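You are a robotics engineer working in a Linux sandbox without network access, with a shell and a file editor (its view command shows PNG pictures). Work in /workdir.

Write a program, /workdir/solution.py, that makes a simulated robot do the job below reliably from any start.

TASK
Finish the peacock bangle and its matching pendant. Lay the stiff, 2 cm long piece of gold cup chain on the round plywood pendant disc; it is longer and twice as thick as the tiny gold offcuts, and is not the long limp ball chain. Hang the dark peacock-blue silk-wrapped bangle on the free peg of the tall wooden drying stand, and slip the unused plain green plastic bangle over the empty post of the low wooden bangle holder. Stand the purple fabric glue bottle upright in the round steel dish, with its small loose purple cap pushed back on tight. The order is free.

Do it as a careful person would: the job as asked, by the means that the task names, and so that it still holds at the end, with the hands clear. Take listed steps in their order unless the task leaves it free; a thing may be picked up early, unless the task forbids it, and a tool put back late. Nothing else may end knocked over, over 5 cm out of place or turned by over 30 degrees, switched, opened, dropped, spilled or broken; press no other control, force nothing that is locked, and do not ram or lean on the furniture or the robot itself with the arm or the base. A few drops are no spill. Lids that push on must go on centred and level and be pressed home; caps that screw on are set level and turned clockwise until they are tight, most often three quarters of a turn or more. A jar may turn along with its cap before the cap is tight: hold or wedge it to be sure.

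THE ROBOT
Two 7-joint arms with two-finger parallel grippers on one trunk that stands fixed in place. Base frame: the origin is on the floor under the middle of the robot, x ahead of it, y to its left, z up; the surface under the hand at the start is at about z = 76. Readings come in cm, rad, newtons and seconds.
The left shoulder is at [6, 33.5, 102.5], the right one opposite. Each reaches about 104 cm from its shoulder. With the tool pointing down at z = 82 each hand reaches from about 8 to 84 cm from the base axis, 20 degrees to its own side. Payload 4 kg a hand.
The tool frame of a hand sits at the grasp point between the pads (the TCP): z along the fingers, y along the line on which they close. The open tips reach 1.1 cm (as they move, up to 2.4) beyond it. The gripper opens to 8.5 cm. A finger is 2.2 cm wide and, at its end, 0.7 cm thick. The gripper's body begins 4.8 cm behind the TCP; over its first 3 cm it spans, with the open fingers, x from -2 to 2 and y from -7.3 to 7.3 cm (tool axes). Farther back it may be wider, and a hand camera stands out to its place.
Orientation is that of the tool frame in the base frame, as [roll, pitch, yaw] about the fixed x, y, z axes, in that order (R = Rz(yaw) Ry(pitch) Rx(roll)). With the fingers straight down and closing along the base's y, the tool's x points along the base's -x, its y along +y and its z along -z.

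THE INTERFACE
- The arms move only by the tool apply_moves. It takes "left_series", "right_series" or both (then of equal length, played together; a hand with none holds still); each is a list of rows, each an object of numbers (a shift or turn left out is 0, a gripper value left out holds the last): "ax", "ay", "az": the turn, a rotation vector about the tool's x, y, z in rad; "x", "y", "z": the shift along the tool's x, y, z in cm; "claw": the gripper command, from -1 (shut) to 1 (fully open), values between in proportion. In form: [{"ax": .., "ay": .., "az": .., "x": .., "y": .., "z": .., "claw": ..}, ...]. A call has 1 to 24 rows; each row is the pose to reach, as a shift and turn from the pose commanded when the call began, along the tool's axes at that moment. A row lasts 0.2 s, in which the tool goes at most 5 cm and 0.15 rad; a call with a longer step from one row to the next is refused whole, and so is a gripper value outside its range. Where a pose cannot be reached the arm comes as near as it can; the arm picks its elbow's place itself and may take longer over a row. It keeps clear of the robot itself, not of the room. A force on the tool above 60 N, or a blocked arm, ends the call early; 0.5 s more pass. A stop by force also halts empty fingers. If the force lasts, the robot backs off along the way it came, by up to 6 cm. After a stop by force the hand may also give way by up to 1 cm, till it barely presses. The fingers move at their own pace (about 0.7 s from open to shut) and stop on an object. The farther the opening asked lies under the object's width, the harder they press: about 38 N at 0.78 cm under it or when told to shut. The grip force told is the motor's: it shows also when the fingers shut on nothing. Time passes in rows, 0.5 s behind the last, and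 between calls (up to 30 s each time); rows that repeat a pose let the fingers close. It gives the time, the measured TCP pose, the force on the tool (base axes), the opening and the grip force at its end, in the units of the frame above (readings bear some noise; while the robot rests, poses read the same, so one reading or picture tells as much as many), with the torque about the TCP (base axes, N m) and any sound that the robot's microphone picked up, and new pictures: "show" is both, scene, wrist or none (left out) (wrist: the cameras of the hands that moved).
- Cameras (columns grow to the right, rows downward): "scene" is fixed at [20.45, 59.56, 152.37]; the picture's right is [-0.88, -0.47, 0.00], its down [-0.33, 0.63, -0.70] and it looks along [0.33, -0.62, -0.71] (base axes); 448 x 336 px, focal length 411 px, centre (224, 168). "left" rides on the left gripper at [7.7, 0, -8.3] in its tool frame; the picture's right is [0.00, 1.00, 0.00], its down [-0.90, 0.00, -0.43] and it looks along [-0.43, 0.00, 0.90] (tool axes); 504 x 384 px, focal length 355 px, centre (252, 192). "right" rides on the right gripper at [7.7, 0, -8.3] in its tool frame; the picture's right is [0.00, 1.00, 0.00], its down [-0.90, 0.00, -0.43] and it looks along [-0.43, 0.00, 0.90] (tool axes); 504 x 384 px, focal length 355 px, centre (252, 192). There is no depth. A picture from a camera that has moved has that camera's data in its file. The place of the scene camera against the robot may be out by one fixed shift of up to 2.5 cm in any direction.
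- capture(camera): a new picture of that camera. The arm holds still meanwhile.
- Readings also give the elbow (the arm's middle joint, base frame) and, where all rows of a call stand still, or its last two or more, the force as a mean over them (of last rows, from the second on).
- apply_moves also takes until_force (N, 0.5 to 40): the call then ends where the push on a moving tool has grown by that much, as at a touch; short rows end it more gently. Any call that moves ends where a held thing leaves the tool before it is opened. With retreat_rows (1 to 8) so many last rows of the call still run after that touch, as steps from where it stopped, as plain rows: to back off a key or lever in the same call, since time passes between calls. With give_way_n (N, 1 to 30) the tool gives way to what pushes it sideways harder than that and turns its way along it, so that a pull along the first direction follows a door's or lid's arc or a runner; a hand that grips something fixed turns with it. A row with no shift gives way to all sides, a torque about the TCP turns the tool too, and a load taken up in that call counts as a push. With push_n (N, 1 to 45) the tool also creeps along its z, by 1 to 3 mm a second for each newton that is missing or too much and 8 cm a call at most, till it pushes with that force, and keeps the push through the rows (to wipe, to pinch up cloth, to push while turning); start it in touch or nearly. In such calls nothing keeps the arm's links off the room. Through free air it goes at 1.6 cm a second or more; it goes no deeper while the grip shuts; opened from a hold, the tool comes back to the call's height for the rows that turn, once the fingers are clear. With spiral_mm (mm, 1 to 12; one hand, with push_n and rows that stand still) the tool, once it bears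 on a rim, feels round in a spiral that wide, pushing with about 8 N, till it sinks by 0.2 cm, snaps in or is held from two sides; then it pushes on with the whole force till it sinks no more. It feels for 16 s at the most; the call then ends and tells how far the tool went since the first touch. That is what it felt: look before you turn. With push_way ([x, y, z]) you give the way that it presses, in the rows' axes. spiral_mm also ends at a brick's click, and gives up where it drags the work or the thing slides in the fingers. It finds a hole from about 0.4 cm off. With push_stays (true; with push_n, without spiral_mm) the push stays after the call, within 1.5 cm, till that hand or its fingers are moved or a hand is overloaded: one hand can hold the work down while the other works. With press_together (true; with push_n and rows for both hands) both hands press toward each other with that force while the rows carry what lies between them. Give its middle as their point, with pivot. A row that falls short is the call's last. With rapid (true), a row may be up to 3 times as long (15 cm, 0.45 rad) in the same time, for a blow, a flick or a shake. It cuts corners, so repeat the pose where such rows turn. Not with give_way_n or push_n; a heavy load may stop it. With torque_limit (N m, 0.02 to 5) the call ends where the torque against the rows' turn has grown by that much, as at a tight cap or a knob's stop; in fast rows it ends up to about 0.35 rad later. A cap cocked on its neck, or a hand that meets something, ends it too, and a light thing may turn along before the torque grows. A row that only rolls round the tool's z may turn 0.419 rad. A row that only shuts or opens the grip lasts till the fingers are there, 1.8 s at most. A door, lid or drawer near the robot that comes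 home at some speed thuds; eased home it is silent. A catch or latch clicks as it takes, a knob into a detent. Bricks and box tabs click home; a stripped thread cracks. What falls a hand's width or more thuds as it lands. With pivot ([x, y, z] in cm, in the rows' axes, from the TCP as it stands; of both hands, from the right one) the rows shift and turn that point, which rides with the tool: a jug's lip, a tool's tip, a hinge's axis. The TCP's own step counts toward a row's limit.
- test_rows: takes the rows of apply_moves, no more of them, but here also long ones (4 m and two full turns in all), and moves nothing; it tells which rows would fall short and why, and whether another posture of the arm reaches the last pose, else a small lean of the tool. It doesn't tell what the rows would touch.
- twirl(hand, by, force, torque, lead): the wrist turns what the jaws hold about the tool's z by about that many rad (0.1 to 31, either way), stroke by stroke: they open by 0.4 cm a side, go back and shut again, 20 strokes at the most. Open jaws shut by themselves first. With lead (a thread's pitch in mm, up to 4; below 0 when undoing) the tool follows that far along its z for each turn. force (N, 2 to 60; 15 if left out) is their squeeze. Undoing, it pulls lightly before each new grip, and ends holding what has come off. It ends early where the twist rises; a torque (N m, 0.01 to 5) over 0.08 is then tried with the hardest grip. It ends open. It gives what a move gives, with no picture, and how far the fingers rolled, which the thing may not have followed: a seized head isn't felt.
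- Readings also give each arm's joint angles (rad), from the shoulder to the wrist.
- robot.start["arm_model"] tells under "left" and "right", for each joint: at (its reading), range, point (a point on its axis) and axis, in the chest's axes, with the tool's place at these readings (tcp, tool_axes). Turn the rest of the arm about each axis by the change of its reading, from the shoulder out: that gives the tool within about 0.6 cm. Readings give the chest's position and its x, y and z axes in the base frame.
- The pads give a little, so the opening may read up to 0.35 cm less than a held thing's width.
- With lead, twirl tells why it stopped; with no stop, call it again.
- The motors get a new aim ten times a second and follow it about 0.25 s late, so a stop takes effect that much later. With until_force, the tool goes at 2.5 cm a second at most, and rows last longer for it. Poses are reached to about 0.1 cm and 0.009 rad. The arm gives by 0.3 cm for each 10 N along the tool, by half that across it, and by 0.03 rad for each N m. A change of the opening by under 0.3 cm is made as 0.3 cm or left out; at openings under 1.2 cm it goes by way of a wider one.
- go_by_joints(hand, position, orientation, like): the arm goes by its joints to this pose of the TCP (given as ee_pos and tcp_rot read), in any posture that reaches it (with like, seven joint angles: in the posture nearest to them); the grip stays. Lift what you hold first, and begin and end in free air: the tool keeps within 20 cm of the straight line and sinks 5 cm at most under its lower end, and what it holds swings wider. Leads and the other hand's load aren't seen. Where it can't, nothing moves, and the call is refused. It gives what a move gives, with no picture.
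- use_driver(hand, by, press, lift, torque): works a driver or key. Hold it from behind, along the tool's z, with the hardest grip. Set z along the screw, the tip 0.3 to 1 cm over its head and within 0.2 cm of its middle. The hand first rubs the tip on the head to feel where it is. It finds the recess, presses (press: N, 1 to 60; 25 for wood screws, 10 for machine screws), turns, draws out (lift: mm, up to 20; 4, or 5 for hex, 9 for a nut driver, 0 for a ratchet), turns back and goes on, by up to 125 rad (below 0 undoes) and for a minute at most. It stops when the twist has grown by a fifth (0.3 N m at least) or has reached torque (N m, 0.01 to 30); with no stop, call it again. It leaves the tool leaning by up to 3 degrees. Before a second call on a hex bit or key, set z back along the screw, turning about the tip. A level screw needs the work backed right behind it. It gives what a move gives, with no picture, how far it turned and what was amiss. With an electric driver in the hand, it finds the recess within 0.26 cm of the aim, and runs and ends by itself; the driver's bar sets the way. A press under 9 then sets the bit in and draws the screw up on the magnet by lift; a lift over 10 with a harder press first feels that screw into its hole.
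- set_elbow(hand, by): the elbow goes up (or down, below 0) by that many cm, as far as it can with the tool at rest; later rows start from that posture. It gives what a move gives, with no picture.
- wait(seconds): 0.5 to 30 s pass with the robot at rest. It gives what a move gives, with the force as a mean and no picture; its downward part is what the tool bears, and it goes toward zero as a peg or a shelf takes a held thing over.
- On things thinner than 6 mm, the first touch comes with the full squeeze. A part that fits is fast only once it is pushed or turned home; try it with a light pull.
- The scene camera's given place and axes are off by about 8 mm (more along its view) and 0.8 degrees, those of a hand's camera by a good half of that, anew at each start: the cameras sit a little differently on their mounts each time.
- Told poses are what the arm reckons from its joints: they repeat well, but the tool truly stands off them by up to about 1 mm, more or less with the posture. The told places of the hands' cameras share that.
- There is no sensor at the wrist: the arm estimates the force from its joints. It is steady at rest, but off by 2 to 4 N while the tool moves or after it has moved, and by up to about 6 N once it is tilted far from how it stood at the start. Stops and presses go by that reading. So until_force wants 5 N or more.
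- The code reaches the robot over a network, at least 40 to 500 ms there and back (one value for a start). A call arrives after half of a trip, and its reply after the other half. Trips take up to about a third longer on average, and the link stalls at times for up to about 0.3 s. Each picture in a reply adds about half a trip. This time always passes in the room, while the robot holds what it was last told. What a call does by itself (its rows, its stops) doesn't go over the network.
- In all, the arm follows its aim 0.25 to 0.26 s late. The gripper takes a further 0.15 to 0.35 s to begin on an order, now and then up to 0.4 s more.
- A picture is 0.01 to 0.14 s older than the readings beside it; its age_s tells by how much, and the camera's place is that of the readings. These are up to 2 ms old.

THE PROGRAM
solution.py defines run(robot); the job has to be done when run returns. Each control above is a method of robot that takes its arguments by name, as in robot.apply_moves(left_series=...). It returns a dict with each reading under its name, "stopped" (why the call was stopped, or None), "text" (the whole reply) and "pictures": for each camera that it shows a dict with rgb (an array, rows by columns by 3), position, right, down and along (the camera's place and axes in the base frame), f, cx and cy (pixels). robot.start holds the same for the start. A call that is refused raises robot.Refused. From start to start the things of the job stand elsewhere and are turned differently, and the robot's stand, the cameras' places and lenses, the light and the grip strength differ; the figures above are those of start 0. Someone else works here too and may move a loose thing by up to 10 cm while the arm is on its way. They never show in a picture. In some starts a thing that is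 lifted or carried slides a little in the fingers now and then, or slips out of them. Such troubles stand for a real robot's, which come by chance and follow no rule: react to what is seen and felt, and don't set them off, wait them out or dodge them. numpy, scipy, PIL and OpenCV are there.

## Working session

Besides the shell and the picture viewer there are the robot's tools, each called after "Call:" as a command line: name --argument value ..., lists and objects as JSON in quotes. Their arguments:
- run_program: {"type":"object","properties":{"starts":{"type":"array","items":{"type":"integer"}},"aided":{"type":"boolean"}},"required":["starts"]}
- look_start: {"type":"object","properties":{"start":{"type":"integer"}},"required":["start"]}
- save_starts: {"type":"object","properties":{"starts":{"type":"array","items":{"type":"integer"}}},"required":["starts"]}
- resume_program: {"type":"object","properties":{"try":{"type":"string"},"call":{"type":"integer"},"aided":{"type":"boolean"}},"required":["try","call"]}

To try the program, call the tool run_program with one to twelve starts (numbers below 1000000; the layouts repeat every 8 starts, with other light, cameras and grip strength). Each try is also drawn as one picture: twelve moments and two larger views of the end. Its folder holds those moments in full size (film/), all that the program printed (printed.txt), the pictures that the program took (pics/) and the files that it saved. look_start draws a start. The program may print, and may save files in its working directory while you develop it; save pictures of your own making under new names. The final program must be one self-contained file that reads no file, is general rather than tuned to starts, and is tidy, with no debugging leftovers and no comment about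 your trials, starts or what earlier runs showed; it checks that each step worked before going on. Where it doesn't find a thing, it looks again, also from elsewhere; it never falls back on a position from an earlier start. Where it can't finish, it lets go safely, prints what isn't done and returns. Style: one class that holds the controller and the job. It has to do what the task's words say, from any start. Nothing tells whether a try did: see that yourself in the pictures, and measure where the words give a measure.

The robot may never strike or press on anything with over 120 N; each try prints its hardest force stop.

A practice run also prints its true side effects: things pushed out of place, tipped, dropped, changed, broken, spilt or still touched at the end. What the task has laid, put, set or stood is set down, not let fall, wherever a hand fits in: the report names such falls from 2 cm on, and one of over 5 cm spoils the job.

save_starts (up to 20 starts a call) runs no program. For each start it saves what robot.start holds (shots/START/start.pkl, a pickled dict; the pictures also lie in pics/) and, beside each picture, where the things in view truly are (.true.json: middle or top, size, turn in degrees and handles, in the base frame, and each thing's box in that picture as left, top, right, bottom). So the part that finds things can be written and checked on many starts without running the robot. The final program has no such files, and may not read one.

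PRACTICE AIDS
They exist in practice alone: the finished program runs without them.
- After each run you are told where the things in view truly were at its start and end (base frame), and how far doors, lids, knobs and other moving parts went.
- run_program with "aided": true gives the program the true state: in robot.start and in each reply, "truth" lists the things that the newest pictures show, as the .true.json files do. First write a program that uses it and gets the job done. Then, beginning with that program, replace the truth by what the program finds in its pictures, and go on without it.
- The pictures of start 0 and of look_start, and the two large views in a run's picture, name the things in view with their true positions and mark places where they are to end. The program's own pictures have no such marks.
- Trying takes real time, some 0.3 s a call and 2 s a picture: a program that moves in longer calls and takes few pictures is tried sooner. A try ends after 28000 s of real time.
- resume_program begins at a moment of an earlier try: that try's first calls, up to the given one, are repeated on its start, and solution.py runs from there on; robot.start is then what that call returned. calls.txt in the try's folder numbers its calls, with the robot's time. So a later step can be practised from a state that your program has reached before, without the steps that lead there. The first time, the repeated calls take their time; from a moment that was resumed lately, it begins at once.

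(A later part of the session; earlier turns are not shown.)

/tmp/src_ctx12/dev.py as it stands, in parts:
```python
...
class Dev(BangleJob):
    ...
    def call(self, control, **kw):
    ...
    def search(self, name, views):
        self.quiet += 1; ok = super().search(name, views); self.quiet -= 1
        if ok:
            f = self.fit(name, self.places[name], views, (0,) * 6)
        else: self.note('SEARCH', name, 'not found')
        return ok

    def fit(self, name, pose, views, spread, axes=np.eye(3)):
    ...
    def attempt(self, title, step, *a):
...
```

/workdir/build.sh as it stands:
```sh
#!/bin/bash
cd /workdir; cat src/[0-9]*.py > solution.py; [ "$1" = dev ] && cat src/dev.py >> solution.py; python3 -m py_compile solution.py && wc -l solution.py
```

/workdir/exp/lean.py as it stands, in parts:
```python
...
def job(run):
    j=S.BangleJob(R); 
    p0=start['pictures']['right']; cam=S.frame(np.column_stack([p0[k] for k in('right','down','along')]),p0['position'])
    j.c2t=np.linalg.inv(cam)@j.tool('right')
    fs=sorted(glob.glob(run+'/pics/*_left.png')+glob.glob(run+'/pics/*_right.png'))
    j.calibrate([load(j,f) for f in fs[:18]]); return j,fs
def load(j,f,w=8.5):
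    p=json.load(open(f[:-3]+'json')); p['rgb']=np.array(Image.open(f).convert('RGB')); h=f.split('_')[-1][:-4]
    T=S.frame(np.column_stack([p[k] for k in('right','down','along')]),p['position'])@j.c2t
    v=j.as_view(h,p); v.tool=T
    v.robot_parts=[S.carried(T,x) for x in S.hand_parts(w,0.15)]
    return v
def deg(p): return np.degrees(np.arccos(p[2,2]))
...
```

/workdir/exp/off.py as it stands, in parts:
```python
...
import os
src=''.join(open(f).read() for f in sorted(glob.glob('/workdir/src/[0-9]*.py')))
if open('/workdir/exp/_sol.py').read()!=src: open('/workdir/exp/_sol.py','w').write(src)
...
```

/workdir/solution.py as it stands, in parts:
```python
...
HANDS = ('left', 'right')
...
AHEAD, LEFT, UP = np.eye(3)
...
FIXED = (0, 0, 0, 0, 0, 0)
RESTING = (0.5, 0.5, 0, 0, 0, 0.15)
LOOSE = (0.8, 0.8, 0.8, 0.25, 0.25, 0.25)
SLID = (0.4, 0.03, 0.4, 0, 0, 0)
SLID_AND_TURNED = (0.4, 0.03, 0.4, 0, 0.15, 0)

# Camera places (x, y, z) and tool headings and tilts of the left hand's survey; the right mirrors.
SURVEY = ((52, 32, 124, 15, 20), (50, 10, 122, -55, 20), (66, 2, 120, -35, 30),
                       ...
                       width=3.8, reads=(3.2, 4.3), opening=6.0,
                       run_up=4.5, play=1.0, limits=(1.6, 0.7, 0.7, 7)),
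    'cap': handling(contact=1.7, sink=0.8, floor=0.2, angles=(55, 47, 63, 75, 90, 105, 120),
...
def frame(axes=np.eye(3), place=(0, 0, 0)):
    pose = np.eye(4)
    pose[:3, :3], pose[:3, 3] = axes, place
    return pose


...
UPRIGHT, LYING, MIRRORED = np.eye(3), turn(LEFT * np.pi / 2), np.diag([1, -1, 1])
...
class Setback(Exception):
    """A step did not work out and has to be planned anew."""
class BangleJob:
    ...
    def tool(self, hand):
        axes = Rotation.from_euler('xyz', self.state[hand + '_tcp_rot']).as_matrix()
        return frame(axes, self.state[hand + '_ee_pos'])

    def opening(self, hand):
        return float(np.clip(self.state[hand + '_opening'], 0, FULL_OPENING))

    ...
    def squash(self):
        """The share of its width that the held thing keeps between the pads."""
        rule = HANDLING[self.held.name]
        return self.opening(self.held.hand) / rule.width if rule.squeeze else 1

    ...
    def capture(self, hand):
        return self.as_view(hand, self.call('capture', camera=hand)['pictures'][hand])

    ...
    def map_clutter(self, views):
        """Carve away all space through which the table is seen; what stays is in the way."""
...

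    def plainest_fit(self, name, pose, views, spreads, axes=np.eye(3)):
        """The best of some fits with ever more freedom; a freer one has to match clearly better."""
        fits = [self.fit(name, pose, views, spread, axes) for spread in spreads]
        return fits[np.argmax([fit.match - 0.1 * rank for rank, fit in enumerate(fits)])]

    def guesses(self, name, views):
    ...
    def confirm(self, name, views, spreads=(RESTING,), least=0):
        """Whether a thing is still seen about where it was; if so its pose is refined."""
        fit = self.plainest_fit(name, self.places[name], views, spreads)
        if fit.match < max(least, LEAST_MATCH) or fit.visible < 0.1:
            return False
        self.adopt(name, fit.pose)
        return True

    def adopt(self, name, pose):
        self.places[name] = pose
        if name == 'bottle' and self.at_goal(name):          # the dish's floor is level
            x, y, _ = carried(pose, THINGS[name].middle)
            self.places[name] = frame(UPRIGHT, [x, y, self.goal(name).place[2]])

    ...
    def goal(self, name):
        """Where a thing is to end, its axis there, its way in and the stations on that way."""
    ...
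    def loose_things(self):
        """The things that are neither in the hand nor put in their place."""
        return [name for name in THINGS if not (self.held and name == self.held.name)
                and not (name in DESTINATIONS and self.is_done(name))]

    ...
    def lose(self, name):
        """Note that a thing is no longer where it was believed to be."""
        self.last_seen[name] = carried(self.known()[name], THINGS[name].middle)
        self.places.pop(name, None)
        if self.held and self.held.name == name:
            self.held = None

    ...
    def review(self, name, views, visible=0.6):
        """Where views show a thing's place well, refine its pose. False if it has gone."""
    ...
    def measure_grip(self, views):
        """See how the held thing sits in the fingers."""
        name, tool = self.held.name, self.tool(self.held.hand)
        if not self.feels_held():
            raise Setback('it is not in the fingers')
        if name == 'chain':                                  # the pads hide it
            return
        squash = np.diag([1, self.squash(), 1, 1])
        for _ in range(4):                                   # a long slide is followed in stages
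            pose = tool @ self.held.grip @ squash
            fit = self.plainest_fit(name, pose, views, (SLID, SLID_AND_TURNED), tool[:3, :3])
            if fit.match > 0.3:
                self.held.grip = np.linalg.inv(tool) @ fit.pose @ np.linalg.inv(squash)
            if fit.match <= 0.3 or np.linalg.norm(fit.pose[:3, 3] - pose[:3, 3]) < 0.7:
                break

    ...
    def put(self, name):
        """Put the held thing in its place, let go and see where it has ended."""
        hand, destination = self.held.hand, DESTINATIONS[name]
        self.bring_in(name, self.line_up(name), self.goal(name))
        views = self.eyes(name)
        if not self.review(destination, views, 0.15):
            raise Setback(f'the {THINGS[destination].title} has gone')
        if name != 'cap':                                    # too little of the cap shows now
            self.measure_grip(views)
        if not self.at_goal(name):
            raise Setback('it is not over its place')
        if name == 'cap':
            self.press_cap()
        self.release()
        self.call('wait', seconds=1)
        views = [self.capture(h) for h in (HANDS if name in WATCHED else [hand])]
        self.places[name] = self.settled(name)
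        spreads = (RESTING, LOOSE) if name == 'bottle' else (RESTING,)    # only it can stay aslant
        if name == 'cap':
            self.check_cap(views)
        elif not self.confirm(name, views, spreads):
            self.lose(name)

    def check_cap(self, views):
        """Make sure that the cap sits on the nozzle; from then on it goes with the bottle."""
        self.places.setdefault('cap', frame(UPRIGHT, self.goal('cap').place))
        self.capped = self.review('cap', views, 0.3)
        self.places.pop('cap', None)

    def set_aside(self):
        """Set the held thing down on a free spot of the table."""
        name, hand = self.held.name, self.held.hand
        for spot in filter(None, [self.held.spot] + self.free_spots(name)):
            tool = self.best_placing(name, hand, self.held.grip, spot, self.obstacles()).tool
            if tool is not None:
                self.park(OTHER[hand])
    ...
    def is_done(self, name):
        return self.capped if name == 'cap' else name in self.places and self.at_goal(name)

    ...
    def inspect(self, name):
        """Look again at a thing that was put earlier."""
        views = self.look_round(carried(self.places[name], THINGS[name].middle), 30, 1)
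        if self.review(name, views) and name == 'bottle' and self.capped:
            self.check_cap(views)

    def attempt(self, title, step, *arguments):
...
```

```bash
cd /workdir; cp -r src /tmp/src_084; python3 - <<'E'
import glob
def sub(old,new):
    hits=[f for f in sorted(glob.glob('src/[0-9]*.py')) if old in open(f).read()]
    assert len(hits)==1 and open(hits[0]).read().count(old)==1,(old,hits)
    s=open(hits[0]).read(); open(hits[0],'w').write(s.replace(old,new))
sub("SLID_AND_TURNED = (0.4, 0.03, 0.4, 0, 0.15, 0)\n","SLID_AND_TURNED = (0.4, 0.03, 0.4, 0, 0.15, 0)\nCOCKED = (0.4, 0.4, 0.4, 0.15, 0.15, 0)\n")
sub("limits=(1.6, 0.7, 0.7, 7)","limits=(1.6, 0.7, 0.7, 5)")
sub('''    def plainest_fit(self, name, pose, views, spreads, axes=np.eye(3)):
        """The best of some fits with ever more freedom; a freer one has to match clearly better."""
        fits = [self.fit(name, pose, views, spread, axes) for spread in spreads]
        return fits[np.argmax([fit.match - 0.1 * rank for rank, fit in enumerate(fits)])]
''','''    def plainest_fit(self, name, pose, views, spreads, axes=np.eye(3), lead=0.1):
        """The best of some fits with ever more freedom; a freer one has to match by a lead."""
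        fits = [self.fit(name, pose, views, spread, axes) for spread in spreads]
        return fits[np.argmax([fit.match - lead * rank for rank, fit in enumerate(fits)])]
''')
sub("fit = self.plainest_fit(name, self.places[name], views, spreads)\n","fit = self.plainest_fit(name, self.places[name], views, spreads, lead=0.03)\n")
sub('''        squash = np.diag([1, self.squash(), 1, 1])
''','''        squash = np.diag([1, self.squash(), 1, 1])
        spreads = [SLID, SLID_AND_TURNED]
        if name == 'bottle':                                 # by its shoulder it can tilt sideways
            spreads.append(COCKED)
''')
sub("fit = self.plainest_fit(name, pose, views, (SLID, SLID_AND_TURNED), tool[:3, :3])","fit = self.plainest_fit(name, pose, views, spreads, tool[:3, :3])")
E
cat src/[0-9]*.py > /tmp/solution_085.py; diff /tmp/solution_084.py /tmp/solution_085.py
cat > exp/lean_resume.py <<'E'


import glob, json
from PIL import Image
def run(robot):
    np.set_printoptions(precision=2, suppress=True, linewidth=200)
    start = pickle.load(open('/workdir/shots/2/start.pkl', 'rb')); now = dict(robot.start)
    class R:
        def __getattr__(s, k): return getattr(robot, k)
    R.start = start
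    j = Dev(R())
    p0 = start['pictures']['right']
    c2t = np.linalg.inv(frame(np.column_stack([p0[k] for k in ('right', 'down', 'along')]), p0['position'])) @ j.tool('right')
    j.clutter, j.table, j.table_edge, j.mounts, j.gains, j.places = pickle.load(open('/workdir/exp/w138.pkl', 'rb'))
    j.calibrated = j.capped = True; j.spare_surveys = 0
    j.state.update(now); j.call('wait', seconds=0.5)
    j.places.pop('cap', None); j.places.pop('bottle', None)
    if j.opening('right') < 5:
        T = j.tool('right'); g = j.goal('bottle')
        j.held = Record(name='bottle', hand='right', grip=np.linalg.inv(T) @ frame(UPRIGHT, g.place + 4.5 * UP), spot=None, tries=0, match=0.65)
        j.held.grip[1, 3] = 0
    else:
        j.places['bottle'] = frame(UPRIGHT, j.goal('bottle').place)
        print('seen', j.confirm('bottle', [j.capture(h) for h in HANDS], (RESTING, LOOSE)), 'done', j.is_done('bottle'), j.places['bottle'][:3, 2:].T)
    for _ in range(9):
        if not j.is_done('bottle'): j.attempt('bottle', j.advance, 'bottle')
    j.attempt('inspection', j.inspect, 'bottle')
    print('done', j.is_done('bottle'))
    print(open('log.txt').read())
E
cat > exp/mkworld.py <<'E'
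import sys; sys.path.insert(0,'/workdir/exp')
from lean import *
j,fs=job('/workdir/runs/084_start138'); vs=[load(j,f) for f in fs[:18]]
for n in j.loose_things(): print(n,j.search(n,vs), j.places.get(n,np.eye(4))[:3,3])
j.map_clutter(vs); print(j.clutter.shape,j.table_edge)
pickle.dump((j.clutter,j.table,j.table_edge,j.mounts,j.gains,j.places),open('/workdir/exp/w138.pkl','wb'))
E
time python3 exp/mkworld.py; cat /tmp/solution_085.py src/dev.py exp/lean_resume.py > solution.py; python3 -m py_compile solution.py
```

```text
57a58
> COCKED = (0.4, 0.4, 0.4, 0.15, 0.15, 0)
84c85
<                        run_up=4.5, play=1.0, limits=(1.6, 0.7, 0.7, 7)),
---
>                        run_up=4.5, play=1.0, limits=(1.6, 0.7, 0.7, 5)),
733,734c734,735
<     def plainest_fit(self, name, pose, views, spreads, axes=np.eye(3)):
<         """The best of some fits with ever more freedom; a freer one has to match clearly better."""
---
>     def plainest_fit(self, name, pose, views, spreads, axes=np.eye(3), lead=0.1):
>         """The best of some fits with ever more freedom; a freer one has to match by a lead."""
736c737
<         return fits[np.argmax([fit.match - 0.1 * rank for rank, fit in enumerate(fits)])]
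---
>         return fits[np.argmax([fit.match - lead * rank for rank, fit in enumerate(fits)])]
843c844
<         fit = self.plainest_fit(name, self.places[name], views, spreads)
---
>         fit = self.plainest_fit(name, self.places[name], views, spreads, lead=0.03)
1402a1404,1406
>         spreads = [SLID, SLID_AND_TURNED]
>         if name == 'bottle':                                 # by its shoulder it can tilt sideways
>             spreads.append(COCKED)
1405c1409
<             fit = self.plainest_fit(name, pose, views, (SLID, SLID_AND_TURNED), tool[:3, :3])
---
>             fit = self.plainest_fit(name, pose, views, spreads, tool[:3, :3])
bottle True [80.96  0.69 77.97]
cap True [57.15  0.9  76.07]
green True [78.6  -5.5  76.67]
peacock True [80.24 14.09 76.67]
stand True [ 55.98 -25.1   76.07]
holder True [57.16 30.76 76.07]
dish True [ 95.99 -11.39  76.07]
disc True [45.52 12.35 76.07]
chain True [47.89 -2.89 76.07]
(15147, 3) 40.5
real	0m14.128s
user	0m12.239s
sys	0m0.620s
```

Call:
resume_program --try "084_start138" --call 240

```text
start 138: the program ran to its end; ended at 381 s after 12 calls; force stops 0; side effects: none; picture: runs/085_start138/film.png
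truly, at the start (base frame, cm): gold cup chain middle [47.8, -2.8, 76.2], turned 99.0 degrees; plywood pendant disc middle [45.4, 12.5, 76.1], turned -112.0 degrees; peacock silk bangle middle [80.1, 14.2, 76.6], turned -90.0 degrees; drying peg top [55.0, -30.5, 92.7], turned -90.0 degrees; plastic bangle middle [78.5, -5.4, 76.6], turned -90.0 degrees; front bangle post top [52.4, 31.0, 77.4], turned -90.0 degrees; fabric glue bottle middle [73.2, 0.3, 77.9], turned 94.0 degrees; steel dish middle [96.0, -11.2, 77.6], turned 163.0 degrees; beaded silk bangle middle [53.2, -19.5, 89.7], turned -90.0 degrees; beaded silk bangle middle [55.6, -19.5, 89.7], turned -90.0 degrees; beaded silk bangle middle [58.0, -19.5, 89.7], turned -90.0 degrees; drying stand middle [56.0, -25.0, 84.7], turned -90.0 degrees; plastic bangle middle [61.5, 31.1, 82.9], turned -18.0 degrees; plastic bangle middle [61.7, 30.8, 81.7], turned -36.0 degrees; plastic bangle middle [61.6, 31.0, 80.5], turned -54.0 degrees; plastic bangle middle [61.4, 30.8, 79.3], turned -72.0 degrees
truly, at the end (base frame, cm): plywood pendant disc middle [45.4, 12.5, 76.1], turned -112.0 degrees; peacock silk bangle middle [80.1, 14.2, 76.6], turned -90.0 degrees; drying peg top [55.0, -30.5, 92.7], turned -90.0 degrees; plastic bangle middle [78.5, -5.4, 76.6], turned -90.0 degrees; front bangle post top [52.4, 31.0, 77.4], turned -90.0 degrees; fabric glue bottle middle [95.7, -10.4, 84.2], turned -92.0 degrees; steel dish middle [95.9, -11.0, 77.6], turned 164.0 degrees; glue cap middle [96.3, -11.5, 90.3], turned -93.0 degrees; silk thread spool middle [85.3, -2.0, 77.4], turned 166.0 degrees; silk thread spool middle [89.0, 0.1, 77.4], turned 165.0 degrees; teal thread end middle [88.7, -3.7, 76.1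]; silver thread end middle [84.2, 5.3, 76.0]; tweezers middle [73.5, -19.4, 76.4], turned -2.0 degrees; tweezer leg middle [72.3, -20.0, 76.4], turned to -0.0 degrees (shut 0.0, open 5.0); gold ball chain middle [77.3, 10.1, 76.1]; beaded silk bangle middle [58.0, -19.5, 89.7], turned -90.0 degrees
truly, parts that move: tweezer leg turns from 0 (shut) to 5 (open) degrees: -0 at the start, -0 to -0 on the way, -0 at the end
seen True done True [[  0.     0.     1.  ]
 [ 96.18 -11.07  76.77]]
done True
  3   360 FIT bottle  [ 96.38 -11.34  84.07] ax [0. 0. 1.] d [0.39 0.05 0.  ] 0deg m0.86 v0.54 c0.05
  3   360 FIT bottle  [ 96.18 -11.07  84.13] ax [ 0.04 -0.06  1.  ] d [0.19 0.31 0.06] 4deg m0.89 v0.52 c0.07
  3   360 == inspect bottle
  3   360 == look_round 
  4   363 set_elbow l 0  [87.17  3.63 93.44] hd-60 t75 w8.51 g0.1 F [-1 -2 -1] q [-0.   1.2 -0.2  0.9 -1.4  0.8  2.1] e117  
  6   368   . l 21  [ 65.66  36.22 112.1 ] hd-40 t34 w8.51 g0.2 F [-1  0  0] q [-0.1  0.4  0.4  1.3 -0.7  1.3  0.7] e141  
  7   371   . l 13  [ 50.03  59.91 112.12] hd30 t20 w8.51 g0.0 F [-1  1 -1] q [-0.   0.3  0.7  1.4 -0.2  1.2  0.2] e143  
  8   372   . r 1  [ 86.58 -13.5   92.88] hd15 t57 w8.51 g0.0 F [ 1 -1  1] q [ 0.2  0.9 -0.1  1.4 -0.3 -0.1  0.4] e129  
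 10   376   . r 13  [80.83 -6.97 96.27] hd-15 t60 w8.51 g0.1 F [ 3 -1  4] q [ 1.1  1.2  1.3  1.3 -0.7  0.4 -0.4] e117  
 11   380 set_elbow r 0  [80.8  -6.96 96.24] hd-15 t60 w8.51 g0.1 F [3 0 1] q [ 0.8  0.9  0.5  1.3  1.   0.5 -1.7] e128  
 12   380 FIT bottle  [ 96.14 -11.33  84.07] ax [0. 0. 1.] d [-0.04 -0.26  0.  ] 0deg m0.77 v0.47 c0.09
 12   380 FIT cap  [ 96.34 -11.63  90.37] ax [0. 0. 1.] d [ 0.16 -0.56  0.  ] 0deg m0.81 v0.71 c0.01
```

```bash
cd /workdir; cp /tmp/solution_084.py solution.py; cat > exp/lean2.py <<'E'
import sys; sys.path.insert(0,'/workdir/exp')
from lean import *
ASL=(0.5,0.5,0.1,0.15,0.15,0)
for run in sys.argv[1:]:
    run='/workdir/runs/084_start'+run
    j,fs=job(run); j.capped=True
    sv=[load(j,f) for f in fs[:18]]; j.search('dish',sv)
    calls=[l.split()[-1] for l in open(run+'/calls.txt')]
    caps=[i for i,c in enumerate(calls) if c=='capture']; pics=fs[2:]
    assert len(caps)==len(pics),(len(caps),len(pics))
    pairs=[(pics[caps.index(i+1)],pics[caps.index(i+2)]) for i,c in enumerate(calls[:-2]) if c=='wait' and calls[i+1]==calls[i+2]=='capture']
    out=[]
    for names in [pairs[1],[fs[-1]]]:
        vs=[load(j,n,7) for n in names]
        for off in ([0,0,0],[0.3,-0.4,0]) if '138' in run else ([0,0,0],):
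            f0=j.fit('bottle',S.frame(np.eye(3),j.goal('bottle').place+off),vs,S.RESTING); f=f0; s='m%.2f |'%f0.match
            for k in range(3):
                f=j.fit('bottle',f.pose,vs,ASL); s+=' %.1fd %+.3f'%(deg(f.pose),f.match-f0.match)
            out.append(s)
    print(run[-3:],'   ||  '.join(out),flush=True)
E
(python3 exp/lean2.py 138 118 130 131 132 133 & python3 exp/lean2.py 134 135 136 137 139 140; wait)
```

```text
134 m0.93 | 0.7d +0.002 1.3d +0.003 1.6d +0.007   ||  m0.94 | 0.9d -0.004 1.0d +0.001 1.1d +0.000
138 m0.86 | 7.6d +0.060 8.6d +0.071 10.4d +0.069   ||  m0.87 | 7.9d +0.059 10.0d +0.073 10.0d +0.070   ||  m0.77 | 6.7d +0.196 7.5d +0.198 8.1d +0.178   ||  m0.77 | 7.5d +0.189 8.5d +0.170 9.2d +0.175
135 m0.97 | 0.5d -0.006 0.3d -0.002 0.5d -0.007   ||  m0.96 | 1.1d -0.003 1.0d +0.002 0.8d -0.000
118 m0.93 | 0.3d +0.000 0.6d +0.002 1.0d +0.002   ||  m0.96 | 0.6d +0.001 1.0d -0.000 1.7d -0.000
136 m0.96 | 0.6d +0.001 0.5d +0.005 0.3d +0.004   ||  m0.96 | 0.5d -0.005 0.8d -0.004 0.7d -0.002
130 m0.94 | 0.2d +0.008 0.3d +0.015 0.5d +0.018   ||  m0.95 | 1.6d +0.001 2.8d +0.009 2.9d +0.003
137 m0.94 | 0.6d +0.005 0.4d +0.005 0.5d +0.003   ||  m0.96 | 0.4d -0.002 0.5d +0.000 0.3d -0.001
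131 m0.95 | 1.0d -0.005 0.1d +0.001 1.1d -0.005   ||  m0.96 | 0.2d +0.001 0.6d +0.001 0.6d -0.003
139 m0.93 | 1.8d -0.023 2.0d -0.009 1.8d -0.017   ||  m0.95 | 0.6d +0.004 0.8d +0.000 0.6d -0.000
132 m0.94 | 0.7d +0.000 1.0d -0.003 1.2d +0.000   ||  m0.95 | 1.6d +0.003 1.9d +0.007 2.0d +0.007
133 m0.93 | 0.8d +0.007 0.5d +0.009 1.3d +0.007   ||  m0.95 | 1.2d +0.002 2.5d +0.006 2.9d +0.009
140 m0.95 | 0.2d +0.003 0.5d -0.005 0.7d -0.002   ||  m0.96 | 0.2d -0.008 0.6d -0.006 1.6d -0.001
```

```bash
cd /workdir; python3 - <<'E'
import glob
def sub(old,new):
    hits=[f for f in sorted(glob.glob('src/[0-9]*.py')) if old in open(f).read()]
    assert len(hits)==1 and open(hits[0]).read().count(old)==1,(old,hits)
    s=open(hits[0]).read(); open(hits[0],'w').write(s.replace(old,new))
sub('''    def plainest_fit(self, name, pose, views, spreads, axes=np.eye(3), lead=0.1):
        """The best of some fits with ever more freedom; a freer one has to match by a lead."""
        fits = [self.fit(name, pose, views, spread, axes) for spread in spreads]
        return fits[np.argmax([fit.match - lead * rank for rank, fit in enumerate(fits)])]
''','''    def plainest_fit(self, name, pose, views, spreads, axes=np.eye(3)):
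        """The best of some fits with ever more freedom; a freer one has to match clearly better."""
        fits = [self.fit(name, pose, views, spread, axes) for spread in spreads]
        return fits[np.argmax([fit.match - 0.1 * rank for rank, fit in enumerate(fits)])]
''')
sub("fit = self.plainest_fit(name, self.places[name], views, spreads, lead=0.03)\n","fit = self.plainest_fit(name, self.places[name], views, spreads)\n")
sub("LOOSE = (0.8,","ASLANT = (0.5, 0.5, 0.1, 0.15, 0.15, 0)\nLOOSE = (0.8,")
sub('''        elif not self.confirm(name, views, spreads):
            self.lose(name)
''','''        elif not self.confirm(name, views, spreads):
            self.lose(name)
        elif name == 'bottle':
            self.check_stance(views)

    def check_stance(self, views):
        """Make sure that the bottle stands straight, as its foot can lodge on the dish's wall."""
        straight = aslant = self.fit('bottle', self.places['bottle'], views, FIXED)
        for _ in range(2):
            aslant = self.fit('bottle', aslant.pose, views, ASLANT)
        if aslant.match > straight.match + 0.03:
            self.adopt('bottle', aslant.pose)
        if not self.is_done('bottle'):
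            raise Setback('it does not stand straight in the dish')
''')
sub('''        if self.review(name, views) and name == 'bottle' and self.capped:
            self.check_cap(views)
''','''        if self.review(name, views) and name == 'bottle':
            self.check_stance(views)
            if self.capped:
                self.check_cap(views)
''')
s=open('exp/lean_resume.py').read()
s=s.replace("""        print('seen', j.confirm('bottle', [j.capture(h) for h in HANDS], (RESTING, LOOSE)), 'done', j.is_done('bottle'), j.places['bottle'][:3, 2:].T)
""","""        vs = [j.capture(h) for h in HANDS]
        print('seen', j.confirm('bottle', vs, (RESTING, LOOSE)), j.attempt('stance', j.check_stance, vs), 'done', j.is_done('bottle'), j.places['bottle'][:3, 2:].T)
""")
open('exp/lean_resume.py','w').write(s)
E
cat src/[0-9]*.py > /tmp/solution_085.py; diff /tmp/solution_084.py /tmp/solution_085.py; cat /tmp/solution_085.py src/dev.py exp/lean_resume.py > solution.py; python3 -m py_compile solution.py
```

```text
54a55
> ASLANT = (0.5, 0.5, 0.1, 0.15, 0.15, 0)
57a59
> COCKED = (0.4, 0.4, 0.4, 0.15, 0.15, 0)
84c86
<                        run_up=4.5, play=1.0, limits=(1.6, 0.7, 0.7, 7)),
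---
>                        run_up=4.5, play=1.0, limits=(1.6, 0.7, 0.7, 5)),
1402a1405,1407
>         spreads = [SLID, SLID_AND_TURNED]
>         if name == 'bottle':                                 # by its shoulder it can tilt sideways
>             spreads.append(COCKED)
1405c1410
<             fit = self.plainest_fit(name, pose, views, (SLID, SLID_AND_TURNED), tool[:3, :3])
---
>             fit = self.plainest_fit(name, pose, views, spreads, tool[:3, :3])
1604a1610,1621
>         elif name == 'bottle':
>             self.check_stance(views)
> 
>     def check_stance(self, views):
>         """Make sure that the bottle stands straight, as its foot can lodge on the dish's wall."""
>         straight = aslant = self.fit('bottle', self.places['bottle'], views, FIXED)
>         for _ in range(2):
>             aslant = self.fit('bottle', aslant.pose, views, ASLANT)
>         if aslant.match > straight.match + 0.03:
>             self.adopt('bottle', aslant.pose)
>         if not self.is_done('bottle'):
>             raise Setback('it does not stand straight in the dish')
1693,1694c1710,1713
<         if self.review(name, views) and name == 'bottle' and self.capped:
<             self.check_cap(views)
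---
>         if self.review(name, views) and name == 'bottle':
>             self.check_stance(views)
>             if self.capped:
>                 self.check_cap(views)
```

Call:
resume_program --try "084_start138" --call 240

```text
start 138: the program ran to its end; ended at 441 s after 54 calls; force stops 0; side effects: none; picture: runs/086_start138/film.png
truly, at the start (base frame, cm): gold cup chain middle [47.8, -2.8, 76.2], turned 99.0 degrees; plywood pendant disc middle [45.4, 12.5, 76.1], turned -112.0 degrees; peacock silk bangle middle [80.1, 14.2, 76.6], turned -90.0 degrees; drying peg top [55.0, -30.5, 92.7], turned -90.0 degrees; plastic bangle middle [78.5, -5.4, 76.6], turned -90.0 degrees; front bangle post top [52.4, 31.0, 77.4], turned -90.0 degrees; fabric glue bottle middle [73.2, 0.3, 77.9], turned 94.0 degrees; steel dish middle [96.0, -11.2, 77.6], turned 163.0 degrees; beaded silk bangle middle [53.2, -19.5, 89.7], turned -90.0 degrees; beaded silk bangle middle [55.6, -19.5, 89.7], turned -90.0 degrees; beaded silk bangle middle [58.0, -19.5, 89.7], turned -90.0 degrees; drying stand middle [56.0, -25.0, 84.7], turned -90.0 degrees; plastic bangle middle [61.5, 31.1, 82.9], turned -18.0 degrees; plastic bangle middle [61.7, 30.8, 81.7], turned -36.0 degrees; plastic bangle middle [61.6, 31.0, 80.5], turned -54.0 degrees; plastic bangle middle [61.4, 30.8, 79.3], turned -72.0 degrees
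truly, at the end (base frame, cm): plywood pendant disc middle [45.4, 12.5, 76.1], turned -112.0 degrees; peacock silk bangle middle [80.1, 14.2, 76.6], turned -90.0 degrees; drying peg top [55.0, -30.5, 92.7], turned -90.0 degrees; plastic bangle middle [78.5, -5.4, 76.6], turned -90.0 degrees; front bangle post top [52.4, 31.0, 77.4], turned -90.0 degrees; fabric glue bottle middle [95.6, -11.1, 84.0], turned -85.0 degrees; steel dish middle [95.9, -11.0, 77.6], turned 164.0 degrees; glue cap middle [95.6, -11.1, 90.3], turned -86.0 degrees; silk thread spool middle [85.3, -2.0, 77.4], turned 166.0 degrees; silk thread spool middle [89.0, 0.1, 77.4], turned 165.0 degrees; teal thread end middle [88.7, -3.7, 76.1]; silver thread end middle [84.2, 5.3, 76.0]; tweezers middle [73.5, -19.4, 76.4], turned -2.0 degrees; tweezer leg middle [72.3, -20.0, 76.4], turned to -0.0 degrees (shut 0.0, open 5.0); beaded silk bangle middle [58.0, -19.5, 89.7], turned -90.0 degrees; gold ball chain middle [77.3, 10.1, 76.1]
truly, parts that move: tweezer leg turns from 0 (shut) to 5 (open) degrees: -0 at the start, -0 to -0 on the way, -0 at the end
d [-0.    0.04 -0.05] 1deg m0.89 v0.49 c0.19
 37   408 FIT bottle  [ 96.02 -11.18  84.18] ax [ 0.02 -0.01  1.  ] d [-0.01  0.11  0.03] 1deg m0.91 v0.49 c0.19
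 37   408 == release 
 38   410   . r 1  [ 94.56 -11.46  84.78] hd15 t57 w6.00 g0.1 F [ 0 -2  2] q [ 0.2  1.2 -0.1  1.  -0.4 -0.   0.5] e119  
 39   412   . r 7  [ 87.24 -13.46  89.64] hd15 t57 w6.00 g0.1 F [1 0 1] q [ 0.1  1.  -0.2  1.3 -0.3 -0.2  0.5] e127  
 42   413 FIT bottle  [ 95.69 -11.09  84.07] ax [-0. -0.  1.] d [-0.37 -0.02  0.  ] 0deg m0.95 v0.57 c0.17
 42   413 FIT bottle  [ 95.61 -10.94  84.14] ax [ 0.01 -0.03  1.  ] d [-0.45  0.13  0.07] 2deg m0.93 v0.57 c0.17
 42   413 FIT bottle  [ 95.69 -11.09  84.07] ax [0. 0. 1.] d [0. 0. 0.] 0deg m0.95 v0.57 c0.15
 42   413 FIT bottle  [ 95.68 -11.05  84.08] ax [-0.01 -0.01  1.  ] d [-0.    0.04  0.01] 1deg m0.95 v0.57 c0.16
 42   413 FIT bottle  [ 95.7  -11.03  84.09] ax [-0.01 -0.02  1.  ] d [0.01 0.01 0.01] 0deg m0.94 v0.57 c0.16
 42   413 == inspect bottle
 42   413 == look_round 
 44   420   . r 21  [ 61.01 -45.99 111.91] hd-5 t29 w6.00 g0.1 F [2 1 2] q [ 0.   0.3  0.4  1.5 -0.3  1.   0.2] e143  
 45   422   . r 8  [ 50.01 -59.87 112.13] hd-30 t20 w6.00 g0.0 F [2 1 2] q [-0.1  0.2  0.6  1.4 -0.2  1.2  0.2] e143  
 47   427   . l 21  [ 67.84  29.99 112.01] hd-33 t47 w8.51 g0.1 F [-2  0 -2] q [-0.   0.3  0.3  1.5 -0.9  0.9  0.8] e142  
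 48   430   . l 14  [ 50.15  59.99 112.24] hd31 t20 w8.51 g0.0 F [-1  1  1] q [-0.1  0.3  0.7  1.4 -0.2  1.2  0.2] e143  
 49   432   . r 1  [ 50.01 -59.89 112.11] hd-30 t20 w8.51 g0.0 F [0 2 2] q [-0.1  0.2  0.6  1.4 -0.2  1.2  0.2] e143  
 51   437   . r 21  [ 78.98  -9.69 112.22] hd-15 t58 w8.51 g0.2 F [ 1 -1  1] q [ 0.9  0.7  0.6  1.2  0.4  0.7 -1.1] e134  
 52   439   . r 3  [ 80.26  -6.9  112.1 ] hd-15 t60 w8.51 g0.0 F [ 2 -1  2] q [ 0.9  0.8  0.7  1.1  0.4  0.7 -1.1] e132  
 53   441   . r 7  [80.28 -7.06 96.23] hd-15 t60 w8.51 g0.1 F [3 0 4] q [ 1.   1.   0.8  1.3  0.5  0.3 -1.4] e125  
 54   441 FIT bottle  [ 95.45 -11.11  84.07] ax [0. 0. 1.] d [-0.24 -0.02  0.  ] 0deg m0.95 v0.46 c0.00
 54   441 FIT bottle  [ 95.69 -11.09  84.07] ax [0. 0. 1.] d [0. 0. 0.] 0deg m0.90 v0.46 c0.00
 54   441 FIT bottle  [ 95.57 -11.12  84.12] ax [-0.04  0.01  1.  ] d [-0.12 -0.03  0.06] 3deg m0.96 v0.47 c0.00
 54   441 FIT bottle  [ 95.51 -11.13  84.1 ] ax [-0.03  0.01  1.  ] d [-0.06 -0.01 -0.02] 1deg m0.95 v0.47 c0.00
 54   441 FIT cap  [ 95.49 -11.1   90.37] ax [0. 0. 1.] d [-0.02  0.03  0.  ] 0deg m0.77 v0.55 c0.01
```

```bash
cd /workdir; sed -i "s/straight = aslant = self.fit('bottle', self.places\['bottle'\], views, FIXED)/straight = aslant = self.fit('bottle', self.places['bottle'], views, RESTING)/" src/6_job.py; grep -n "straight = aslant" src/*.py; cat src/[0-9]*.py > /tmp/solution_085.py; sed -i "s/print(open('log.txt').read())/print(''.join(l[:150] + '\\\\n' for l in open('log.txt').read().split('\\\\n') if 'FIT bottle' in l or 'SETBACK' in l or '==' in l or 'STOP' in l))/" exp/lean_resume.py; cat /tmp/solution_085.py src/dev.py exp/lean_resume.py > solution.py; python3 -m py_compile solution.py; tail -3 solution.py
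```

```text
src/6_job.py:300:        straight = aslant = self.fit('bottle', self.places['bottle'], views, RESTING)
    j.attempt('inspection', j.inspect, 'bottle')
    print('done', j.is_done('bottle'))
    print(''.join(l[:150] + '\n' for l in open('log.txt').read().split('\n') if 'FIT bottle' in l or 'SETBACK' in l or '==' in l or 'STOP' in l))
```

Call:
resume_program --try "084_start138" --call 230

```text
start 138: the program ran to its end; ended at 423 s after 48 calls; force stops 0; side effects: none; picture: runs/087_start138/film.png
truly, at the start (base frame, cm): gold cup chain middle [47.8, -2.8, 76.2], turned 99.0 degrees; plywood pendant disc middle [45.4, 12.5, 76.1], turned -112.0 degrees; peacock silk bangle middle [80.1, 14.2, 76.6], turned -90.0 degrees; drying peg top [55.0, -30.5, 92.7], turned -90.0 degrees; plastic bangle middle [78.5, -5.4, 76.6], turned -90.0 degrees; front bangle post top [52.4, 31.0, 77.4], turned -90.0 degrees; fabric glue bottle middle [73.2, 0.3, 77.9], turned 94.0 degrees; steel dish middle [96.0, -11.2, 77.6], turned 163.0 degrees; beaded silk bangle middle [53.2, -19.5, 89.7], turned -90.0 degrees; beaded silk bangle middle [55.6, -19.5, 89.7], turned -90.0 degrees; beaded silk bangle middle [58.0, -19.5, 89.7], turned -90.0 degrees; drying stand middle [56.0, -25.0, 84.7], turned -90.0 degrees; plastic bangle middle [61.5, 31.1, 82.9], turned -18.0 degrees; plastic bangle middle [61.7, 30.8, 81.7], turned -36.0 degrees; plastic bangle middle [61.6, 31.0, 80.5], turned -54.0 degrees; plastic bangle middle [61.4, 30.8, 79.3], turned -72.0 degrees
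truly, at the end (base frame, cm): plywood pendant disc middle [45.4, 12.5, 76.1], turned -112.0 degrees; peacock silk bangle middle [80.1, 14.2, 76.6], turned -90.0 degrees; drying peg top [55.0, -30.5, 92.7], turned -90.0 degrees; plastic bangle middle [78.5, -5.4, 76.6], turned -90.0 degrees; front bangle post top [52.4, 31.0, 77.4], turned -90.0 degrees; fabric glue bottle middle [95.6, -10.8, 84.0], turned -92.0 degrees; steel dish middle [96.0, -11.2, 77.6], turned 163.0 degrees; glue cap middle [95.6, -10.8, 90.3], turned -94.0 degrees; silk thread spool middle [85.3, -2.0, 77.4], turned 166.0 degrees; silk thread spool middle [89.0, 0.1, 77.4], turned 165.0 degrees; teal thread end middle [88.7, -3.7, 76.1]; silver thread end middle [84.2, 5.3, 76.0]; tweezers middle [73.5, -19.4, 76.4], turned -2.0 degrees; tweezer leg middle [72.3, -20.0, 76.4], turned to -0.0 degrees (shut 0.0, open 5.0); gold ball chain middle [77.3, 10.1, 76.1]; beaded silk bangle middle [58.0, -19.5, 89.7], turned -90.0 degrees
truly, parts that move: tweezer leg turns from 0 (shut) to 5 (open) degrees: -0 at the start, -0 to -0 on the way, -0 at the end
d [ 96.07 -11.09  88.05] ax [ 0.05 -0.18  0.98] d [-0.1   0.01  0.09] 0deg m0.92 v0.80 c0.07
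 14   369 FIT bottle  [ 95.98 -10.95  88.12] ax [ 0.07 -0.2   0.98] d [-0.07 -0.14  0.  ] 2deg m0.92 v0.78 c0.07
 15   369 FIT bottle  [ 96.05 -11.08  88.09] ax [ 0.06 -0.17  0.98] d [0. 0. 0.] 0deg m0.80 v0.85 c0.00
 15   369 SETBACK bottle the glue bottle has slid in the fingers
 16   372 == put bottle
 21   380 FIT bottle  [ 96.07 -11.12  88.09] ax [ 0.06 -0.17  0.98] d [0. 0. 0.] 0deg m0.81 v0.84 c0.00
 23   382 FIT bottle  [ 96.03 -11.4   88.57] ax [ 0. -0.  1.] d [0. 0. 0.] 0deg m0.80 v0.84 c0.00
 30   393 FIT bottle slid [ 96.02 -11.41  88.57] ax [ 0. -0.  1.] d [ 0.   -0.   -0.01] 0deg m0.91 v0.78 c0.02
 30   393 FIT bottle turned [ 96.01 -11.42  88.56] ax [-0. -0.  1.] d [-0.01 -0.   -0.01] 0deg m0.91 v0.78 c0.02
 30   393 FIT bottle  [ 95.93 -11.25  88.55] ax [ 0.02 -0.04  1.  ] d [-0.01 -0.18 -0.06] 2deg m0.92 v0.77 c0.01
 31   395 == bring_in bottle
 33   400   . r 13 {'until_force': 5} [ 93.82 -11.25  87.86] hd7 t58 w3.72 g20.1 F [ 2 -1  4] q [ 0.4  1.1  0.3  1.  -0.4  0.   0.3] e121 STOP stopped
 35   400 FIT bottle slid [ 96.09 -11.22  83.94] ax [-0. -0.  1.] d [-0.03  0.    0.03] 0deg m0.92 v0.50 c0.01
 35   400 FIT bottle turned [ 96.09 -11.21  83.98] ax [0. 0. 1.] d [-0.    0.    0.01] 0deg m0.91 v0.50 c0.01
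 35   400 FIT bottle  [ 96.05 -11.16  83.93] ax [ 0.02 -0.01  1.  ] d [-0.04 -0.07  0.  ] 1deg m0.91 v0.49 c0.01
 35   400 == release 
 40   405 FIT bottle  [ 95.68 -10.85  84.07] ax [-0.  0.  1.] d [-0.42  0.37  0.  ] 0deg m0.95 v0.50 c0.01
 40   405 FIT bottle  [ 95.76 -10.87  83.98] ax [-0.  0.  1.] d [-0.33  0.34 -0.08] 0deg m0.96 v0.50 c0.01
 40   405 FIT bottle  [ 95.64 -10.83  84.07] ax [0. 0. 1.] d [-0.04  0.02  0.  ] 0deg m0.95 v0.50 c0.01
 40   405 FIT bottle  [ 95.68 -10.9   84.  ] ax [0.   0.01 1.  ] d [ 0.04 -0.07 -0.07] 1deg m0.96 v0.50 c0.01
 40   405 FIT bottle  [ 95.71 -10.88  83.98] ax [0.01 0.01 1.  ] d [ 0.02  0.02 -0.02] 0deg m0.96 v0.49 c0.01
 40   405 == inspect bottle
 40   405 == look_round 
 48   423 FIT bottle  [ 95.46 -10.8   84.07] ax [0. 0. 1.] d [-0.22  0.04  0.  ] 0deg m0.96 v0.45 c0.03
 48   423 FIT bottle  [ 95.46 -10.8   84.07] ax [0. 0. 1.] d [-0.22  0.04  0.  ] 0deg m0.96 v0.45 c0.03
 48   423 FIT bottle  [ 95.53 -10.83  84.08] ax [-0.01  0.    1.  ] d [ 0.08 -0.03  0.01] 1deg m0.96 v0.46 c0.01
 48   423 FIT bottle  [ 95.53 -10.86  84.07] ax [-0.01  0.01  1.  ] d [-0.01 -0.03 -0.01] 1deg m0.96 v0.45 c0.02
```

```bash
cd /workdir; cat runs/087_start138/printed.txt | cut -c1-140 | head -60
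```

```text
bottle: the glue bottle has slid in the fingers
done True
  1   348 == put bottle
  7   358 FIT bottle  [ 95.99 -11.37  88.58] ax [-0. -0.  1.] d [0. 0. 0.] 0deg m0.17 v0.76 c0.10
 14   369 FIT bottle slid [ 96.1  -11.37  88.27] ax [-0. -0.  1.] d [-0.2   0.02  0.26] 0deg m0.64 v0.74 c0.12
 14   369 FIT bottle turned [ 96.22 -11.31  88.3 ] ax [-0.03 -0.01  1.  ] d [-0.1  -0.01  0.35] 2deg m0.65 v0.76 c0.12
 14   369 FIT bottle  [ 96.05 -11.08  88.18] ax [ 0.06 -0.17  0.98] d [-0.26 -0.27  0.33] 11deg m0.92 v0.79 c0.07
 14   369 FIT bottle slid [ 96.05 -11.08  88.09] ax [ 0.06 -0.17  0.98] d [-0.08 -0.    0.06] 0deg m0.92 v0.80 c0.08
 14   369 FIT bottle turned [ 96.07 -11.09  88.05] ax [ 0.05 -0.18  0.98] d [-0.1   0.01  0.09] 0deg m0.92 v0.80 c0.07
 14   369 FIT bottle  [ 95.98 -10.95  88.12] ax [ 0.07 -0.2   0.98] d [-0.07 -0.14  0.  ] 2deg m0.92 v0.78 c0.07
 15   369 FIT bottle  [ 96.05 -11.08  88.09] ax [ 0.06 -0.17  0.98] d [0. 0. 0.] 0deg m0.80 v0.85 c0.00
 15   369 SETBACK bottle the glue bottle has slid in the fingers
 16   372 == put bottle
 21   380 FIT bottle  [ 96.07 -11.12  88.09] ax [ 0.06 -0.17  0.98] d [0. 0. 0.] 0deg m0.81 v0.84 c0.00
 23   382 FIT bottle  [ 96.03 -11.4   88.57] ax [ 0. -0.  1.] d [0. 0. 0.] 0deg m0.80 v0.84 c0.00
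 30   393 FIT bottle slid [ 96.02 -11.41  88.57] ax [ 0. -0.  1.] d [ 0.   -0.   -0.01] 0deg m0.91 v0.78 c0.02
 30   393 FIT bottle turned [ 96.01 -11.42  88.56] ax [-0. -0.  1.] d [-0.01 -0.   -0.01] 0deg m0.91 v0.78 c0.02
 30   393 FIT bottle  [ 95.93 -11.25  88.55] ax [ 0.02 -0.04  1.  ] d [-0.01 -0.18 -0.06] 2deg m0.92 v0.77 c0.01
 31   395 == bring_in bottle
 33   400   . r 13 {'until_force': 5} [ 93.82 -11.25  87.86] hd7 t58 w3.72 g20.1 F [ 2 -1  4] q [ 0.4  1.1  0.3  1.  -0.4  0.   0.3] e121 ST
 35   400 FIT bottle slid [ 96.09 -11.22  83.94] ax [-0. -0.  1.] d [-0.03  0.    0.03] 0deg m0.92 v0.50 c0.01
 35   400 FIT bottle turned [ 96.09 -11.21  83.98] ax [0. 0. 1.] d [-0.    0.    0.01] 0deg m0.91 v0.50 c0.01
 35   400 FIT bottle  [ 96.05 -11.16  83.93] ax [ 0.02 -0.01  1.  ] d [-0.04 -0.07  0.  ] 1deg m0.91 v0.49 c0.01
 35   400 == release 
 40   405 FIT bottle  [ 95.68 -10.85  84.07] ax [-0.  0.  1.] d [-0.42  0.37  0.  ] 0deg m0.95 v0.50 c0.01
 40   405 FIT bottle  [ 95.76 -10.87  83.98] ax [-0.  0.  1.] d [-0.33  0.34 -0.08] 0deg m0.96 v0.50 c0.01
 40   405 FIT bottle  [ 95.64 -10.83  84.07] ax [0. 0. 1.] d [-0.04  0.02  0.  ] 0deg m0.95 v0.50 c0.01
 40   405 FIT bottle  [ 95.68 -10.9   84.  ] ax [0.   0.01 1.  ] d [ 0.04 -0.07 -0.07] 1deg m0.96 v0.50 c0.01
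 40   405 FIT bottle  [ 95.71 -10.88  83.98] ax [0.01 0.01 1.  ] d [ 0.02  0.02 -0.02] 0deg m0.96 v0.49 c0.01
 40   405 == inspect bottle
 40   405 == look_round 
 48   423 FIT bottle  [ 95.46 -10.8   84.07] ax [0. 0. 1.] d [-0.22  0.04  0.  ] 0deg m0.96 v0.45 c0.03
 48   423 FIT bottle  [ 95.46 -10.8   84.07] ax [0. 0. 1.] d [-0.22  0.04  0.  ] 0deg m0.96 v0.45 c0.03
 48   423 FIT bottle  [ 95.53 -10.83  84.08] ax [-0.01  0.    1.  ] d [ 0.08 -0.03  0.01] 1deg m0.96 v0.46 c0.01
 48   423 FIT bottle  [ 95.53 -10.86  84.07] ax [-0.01  0.01  1.  ] d [-0.01 -0.03 -0.01] 1deg m0.96 v0.45 c0.02
```

```bash
cd /workdir; ./build.sh; cmp solution.py /tmp/solution_085.py && echo clean-build; grep -nE "pickle|open\(|Dev|truth|/workdir" solution.py; awk 'length>100' solution.py | wc -l; tail -4 solution.py; ls runs | grep -E "start(14[1-9]|15[0-2])$"
```

```text
1748 solution.py
clean-build
0


def run(robot):
    BangleJob(robot).work()
```

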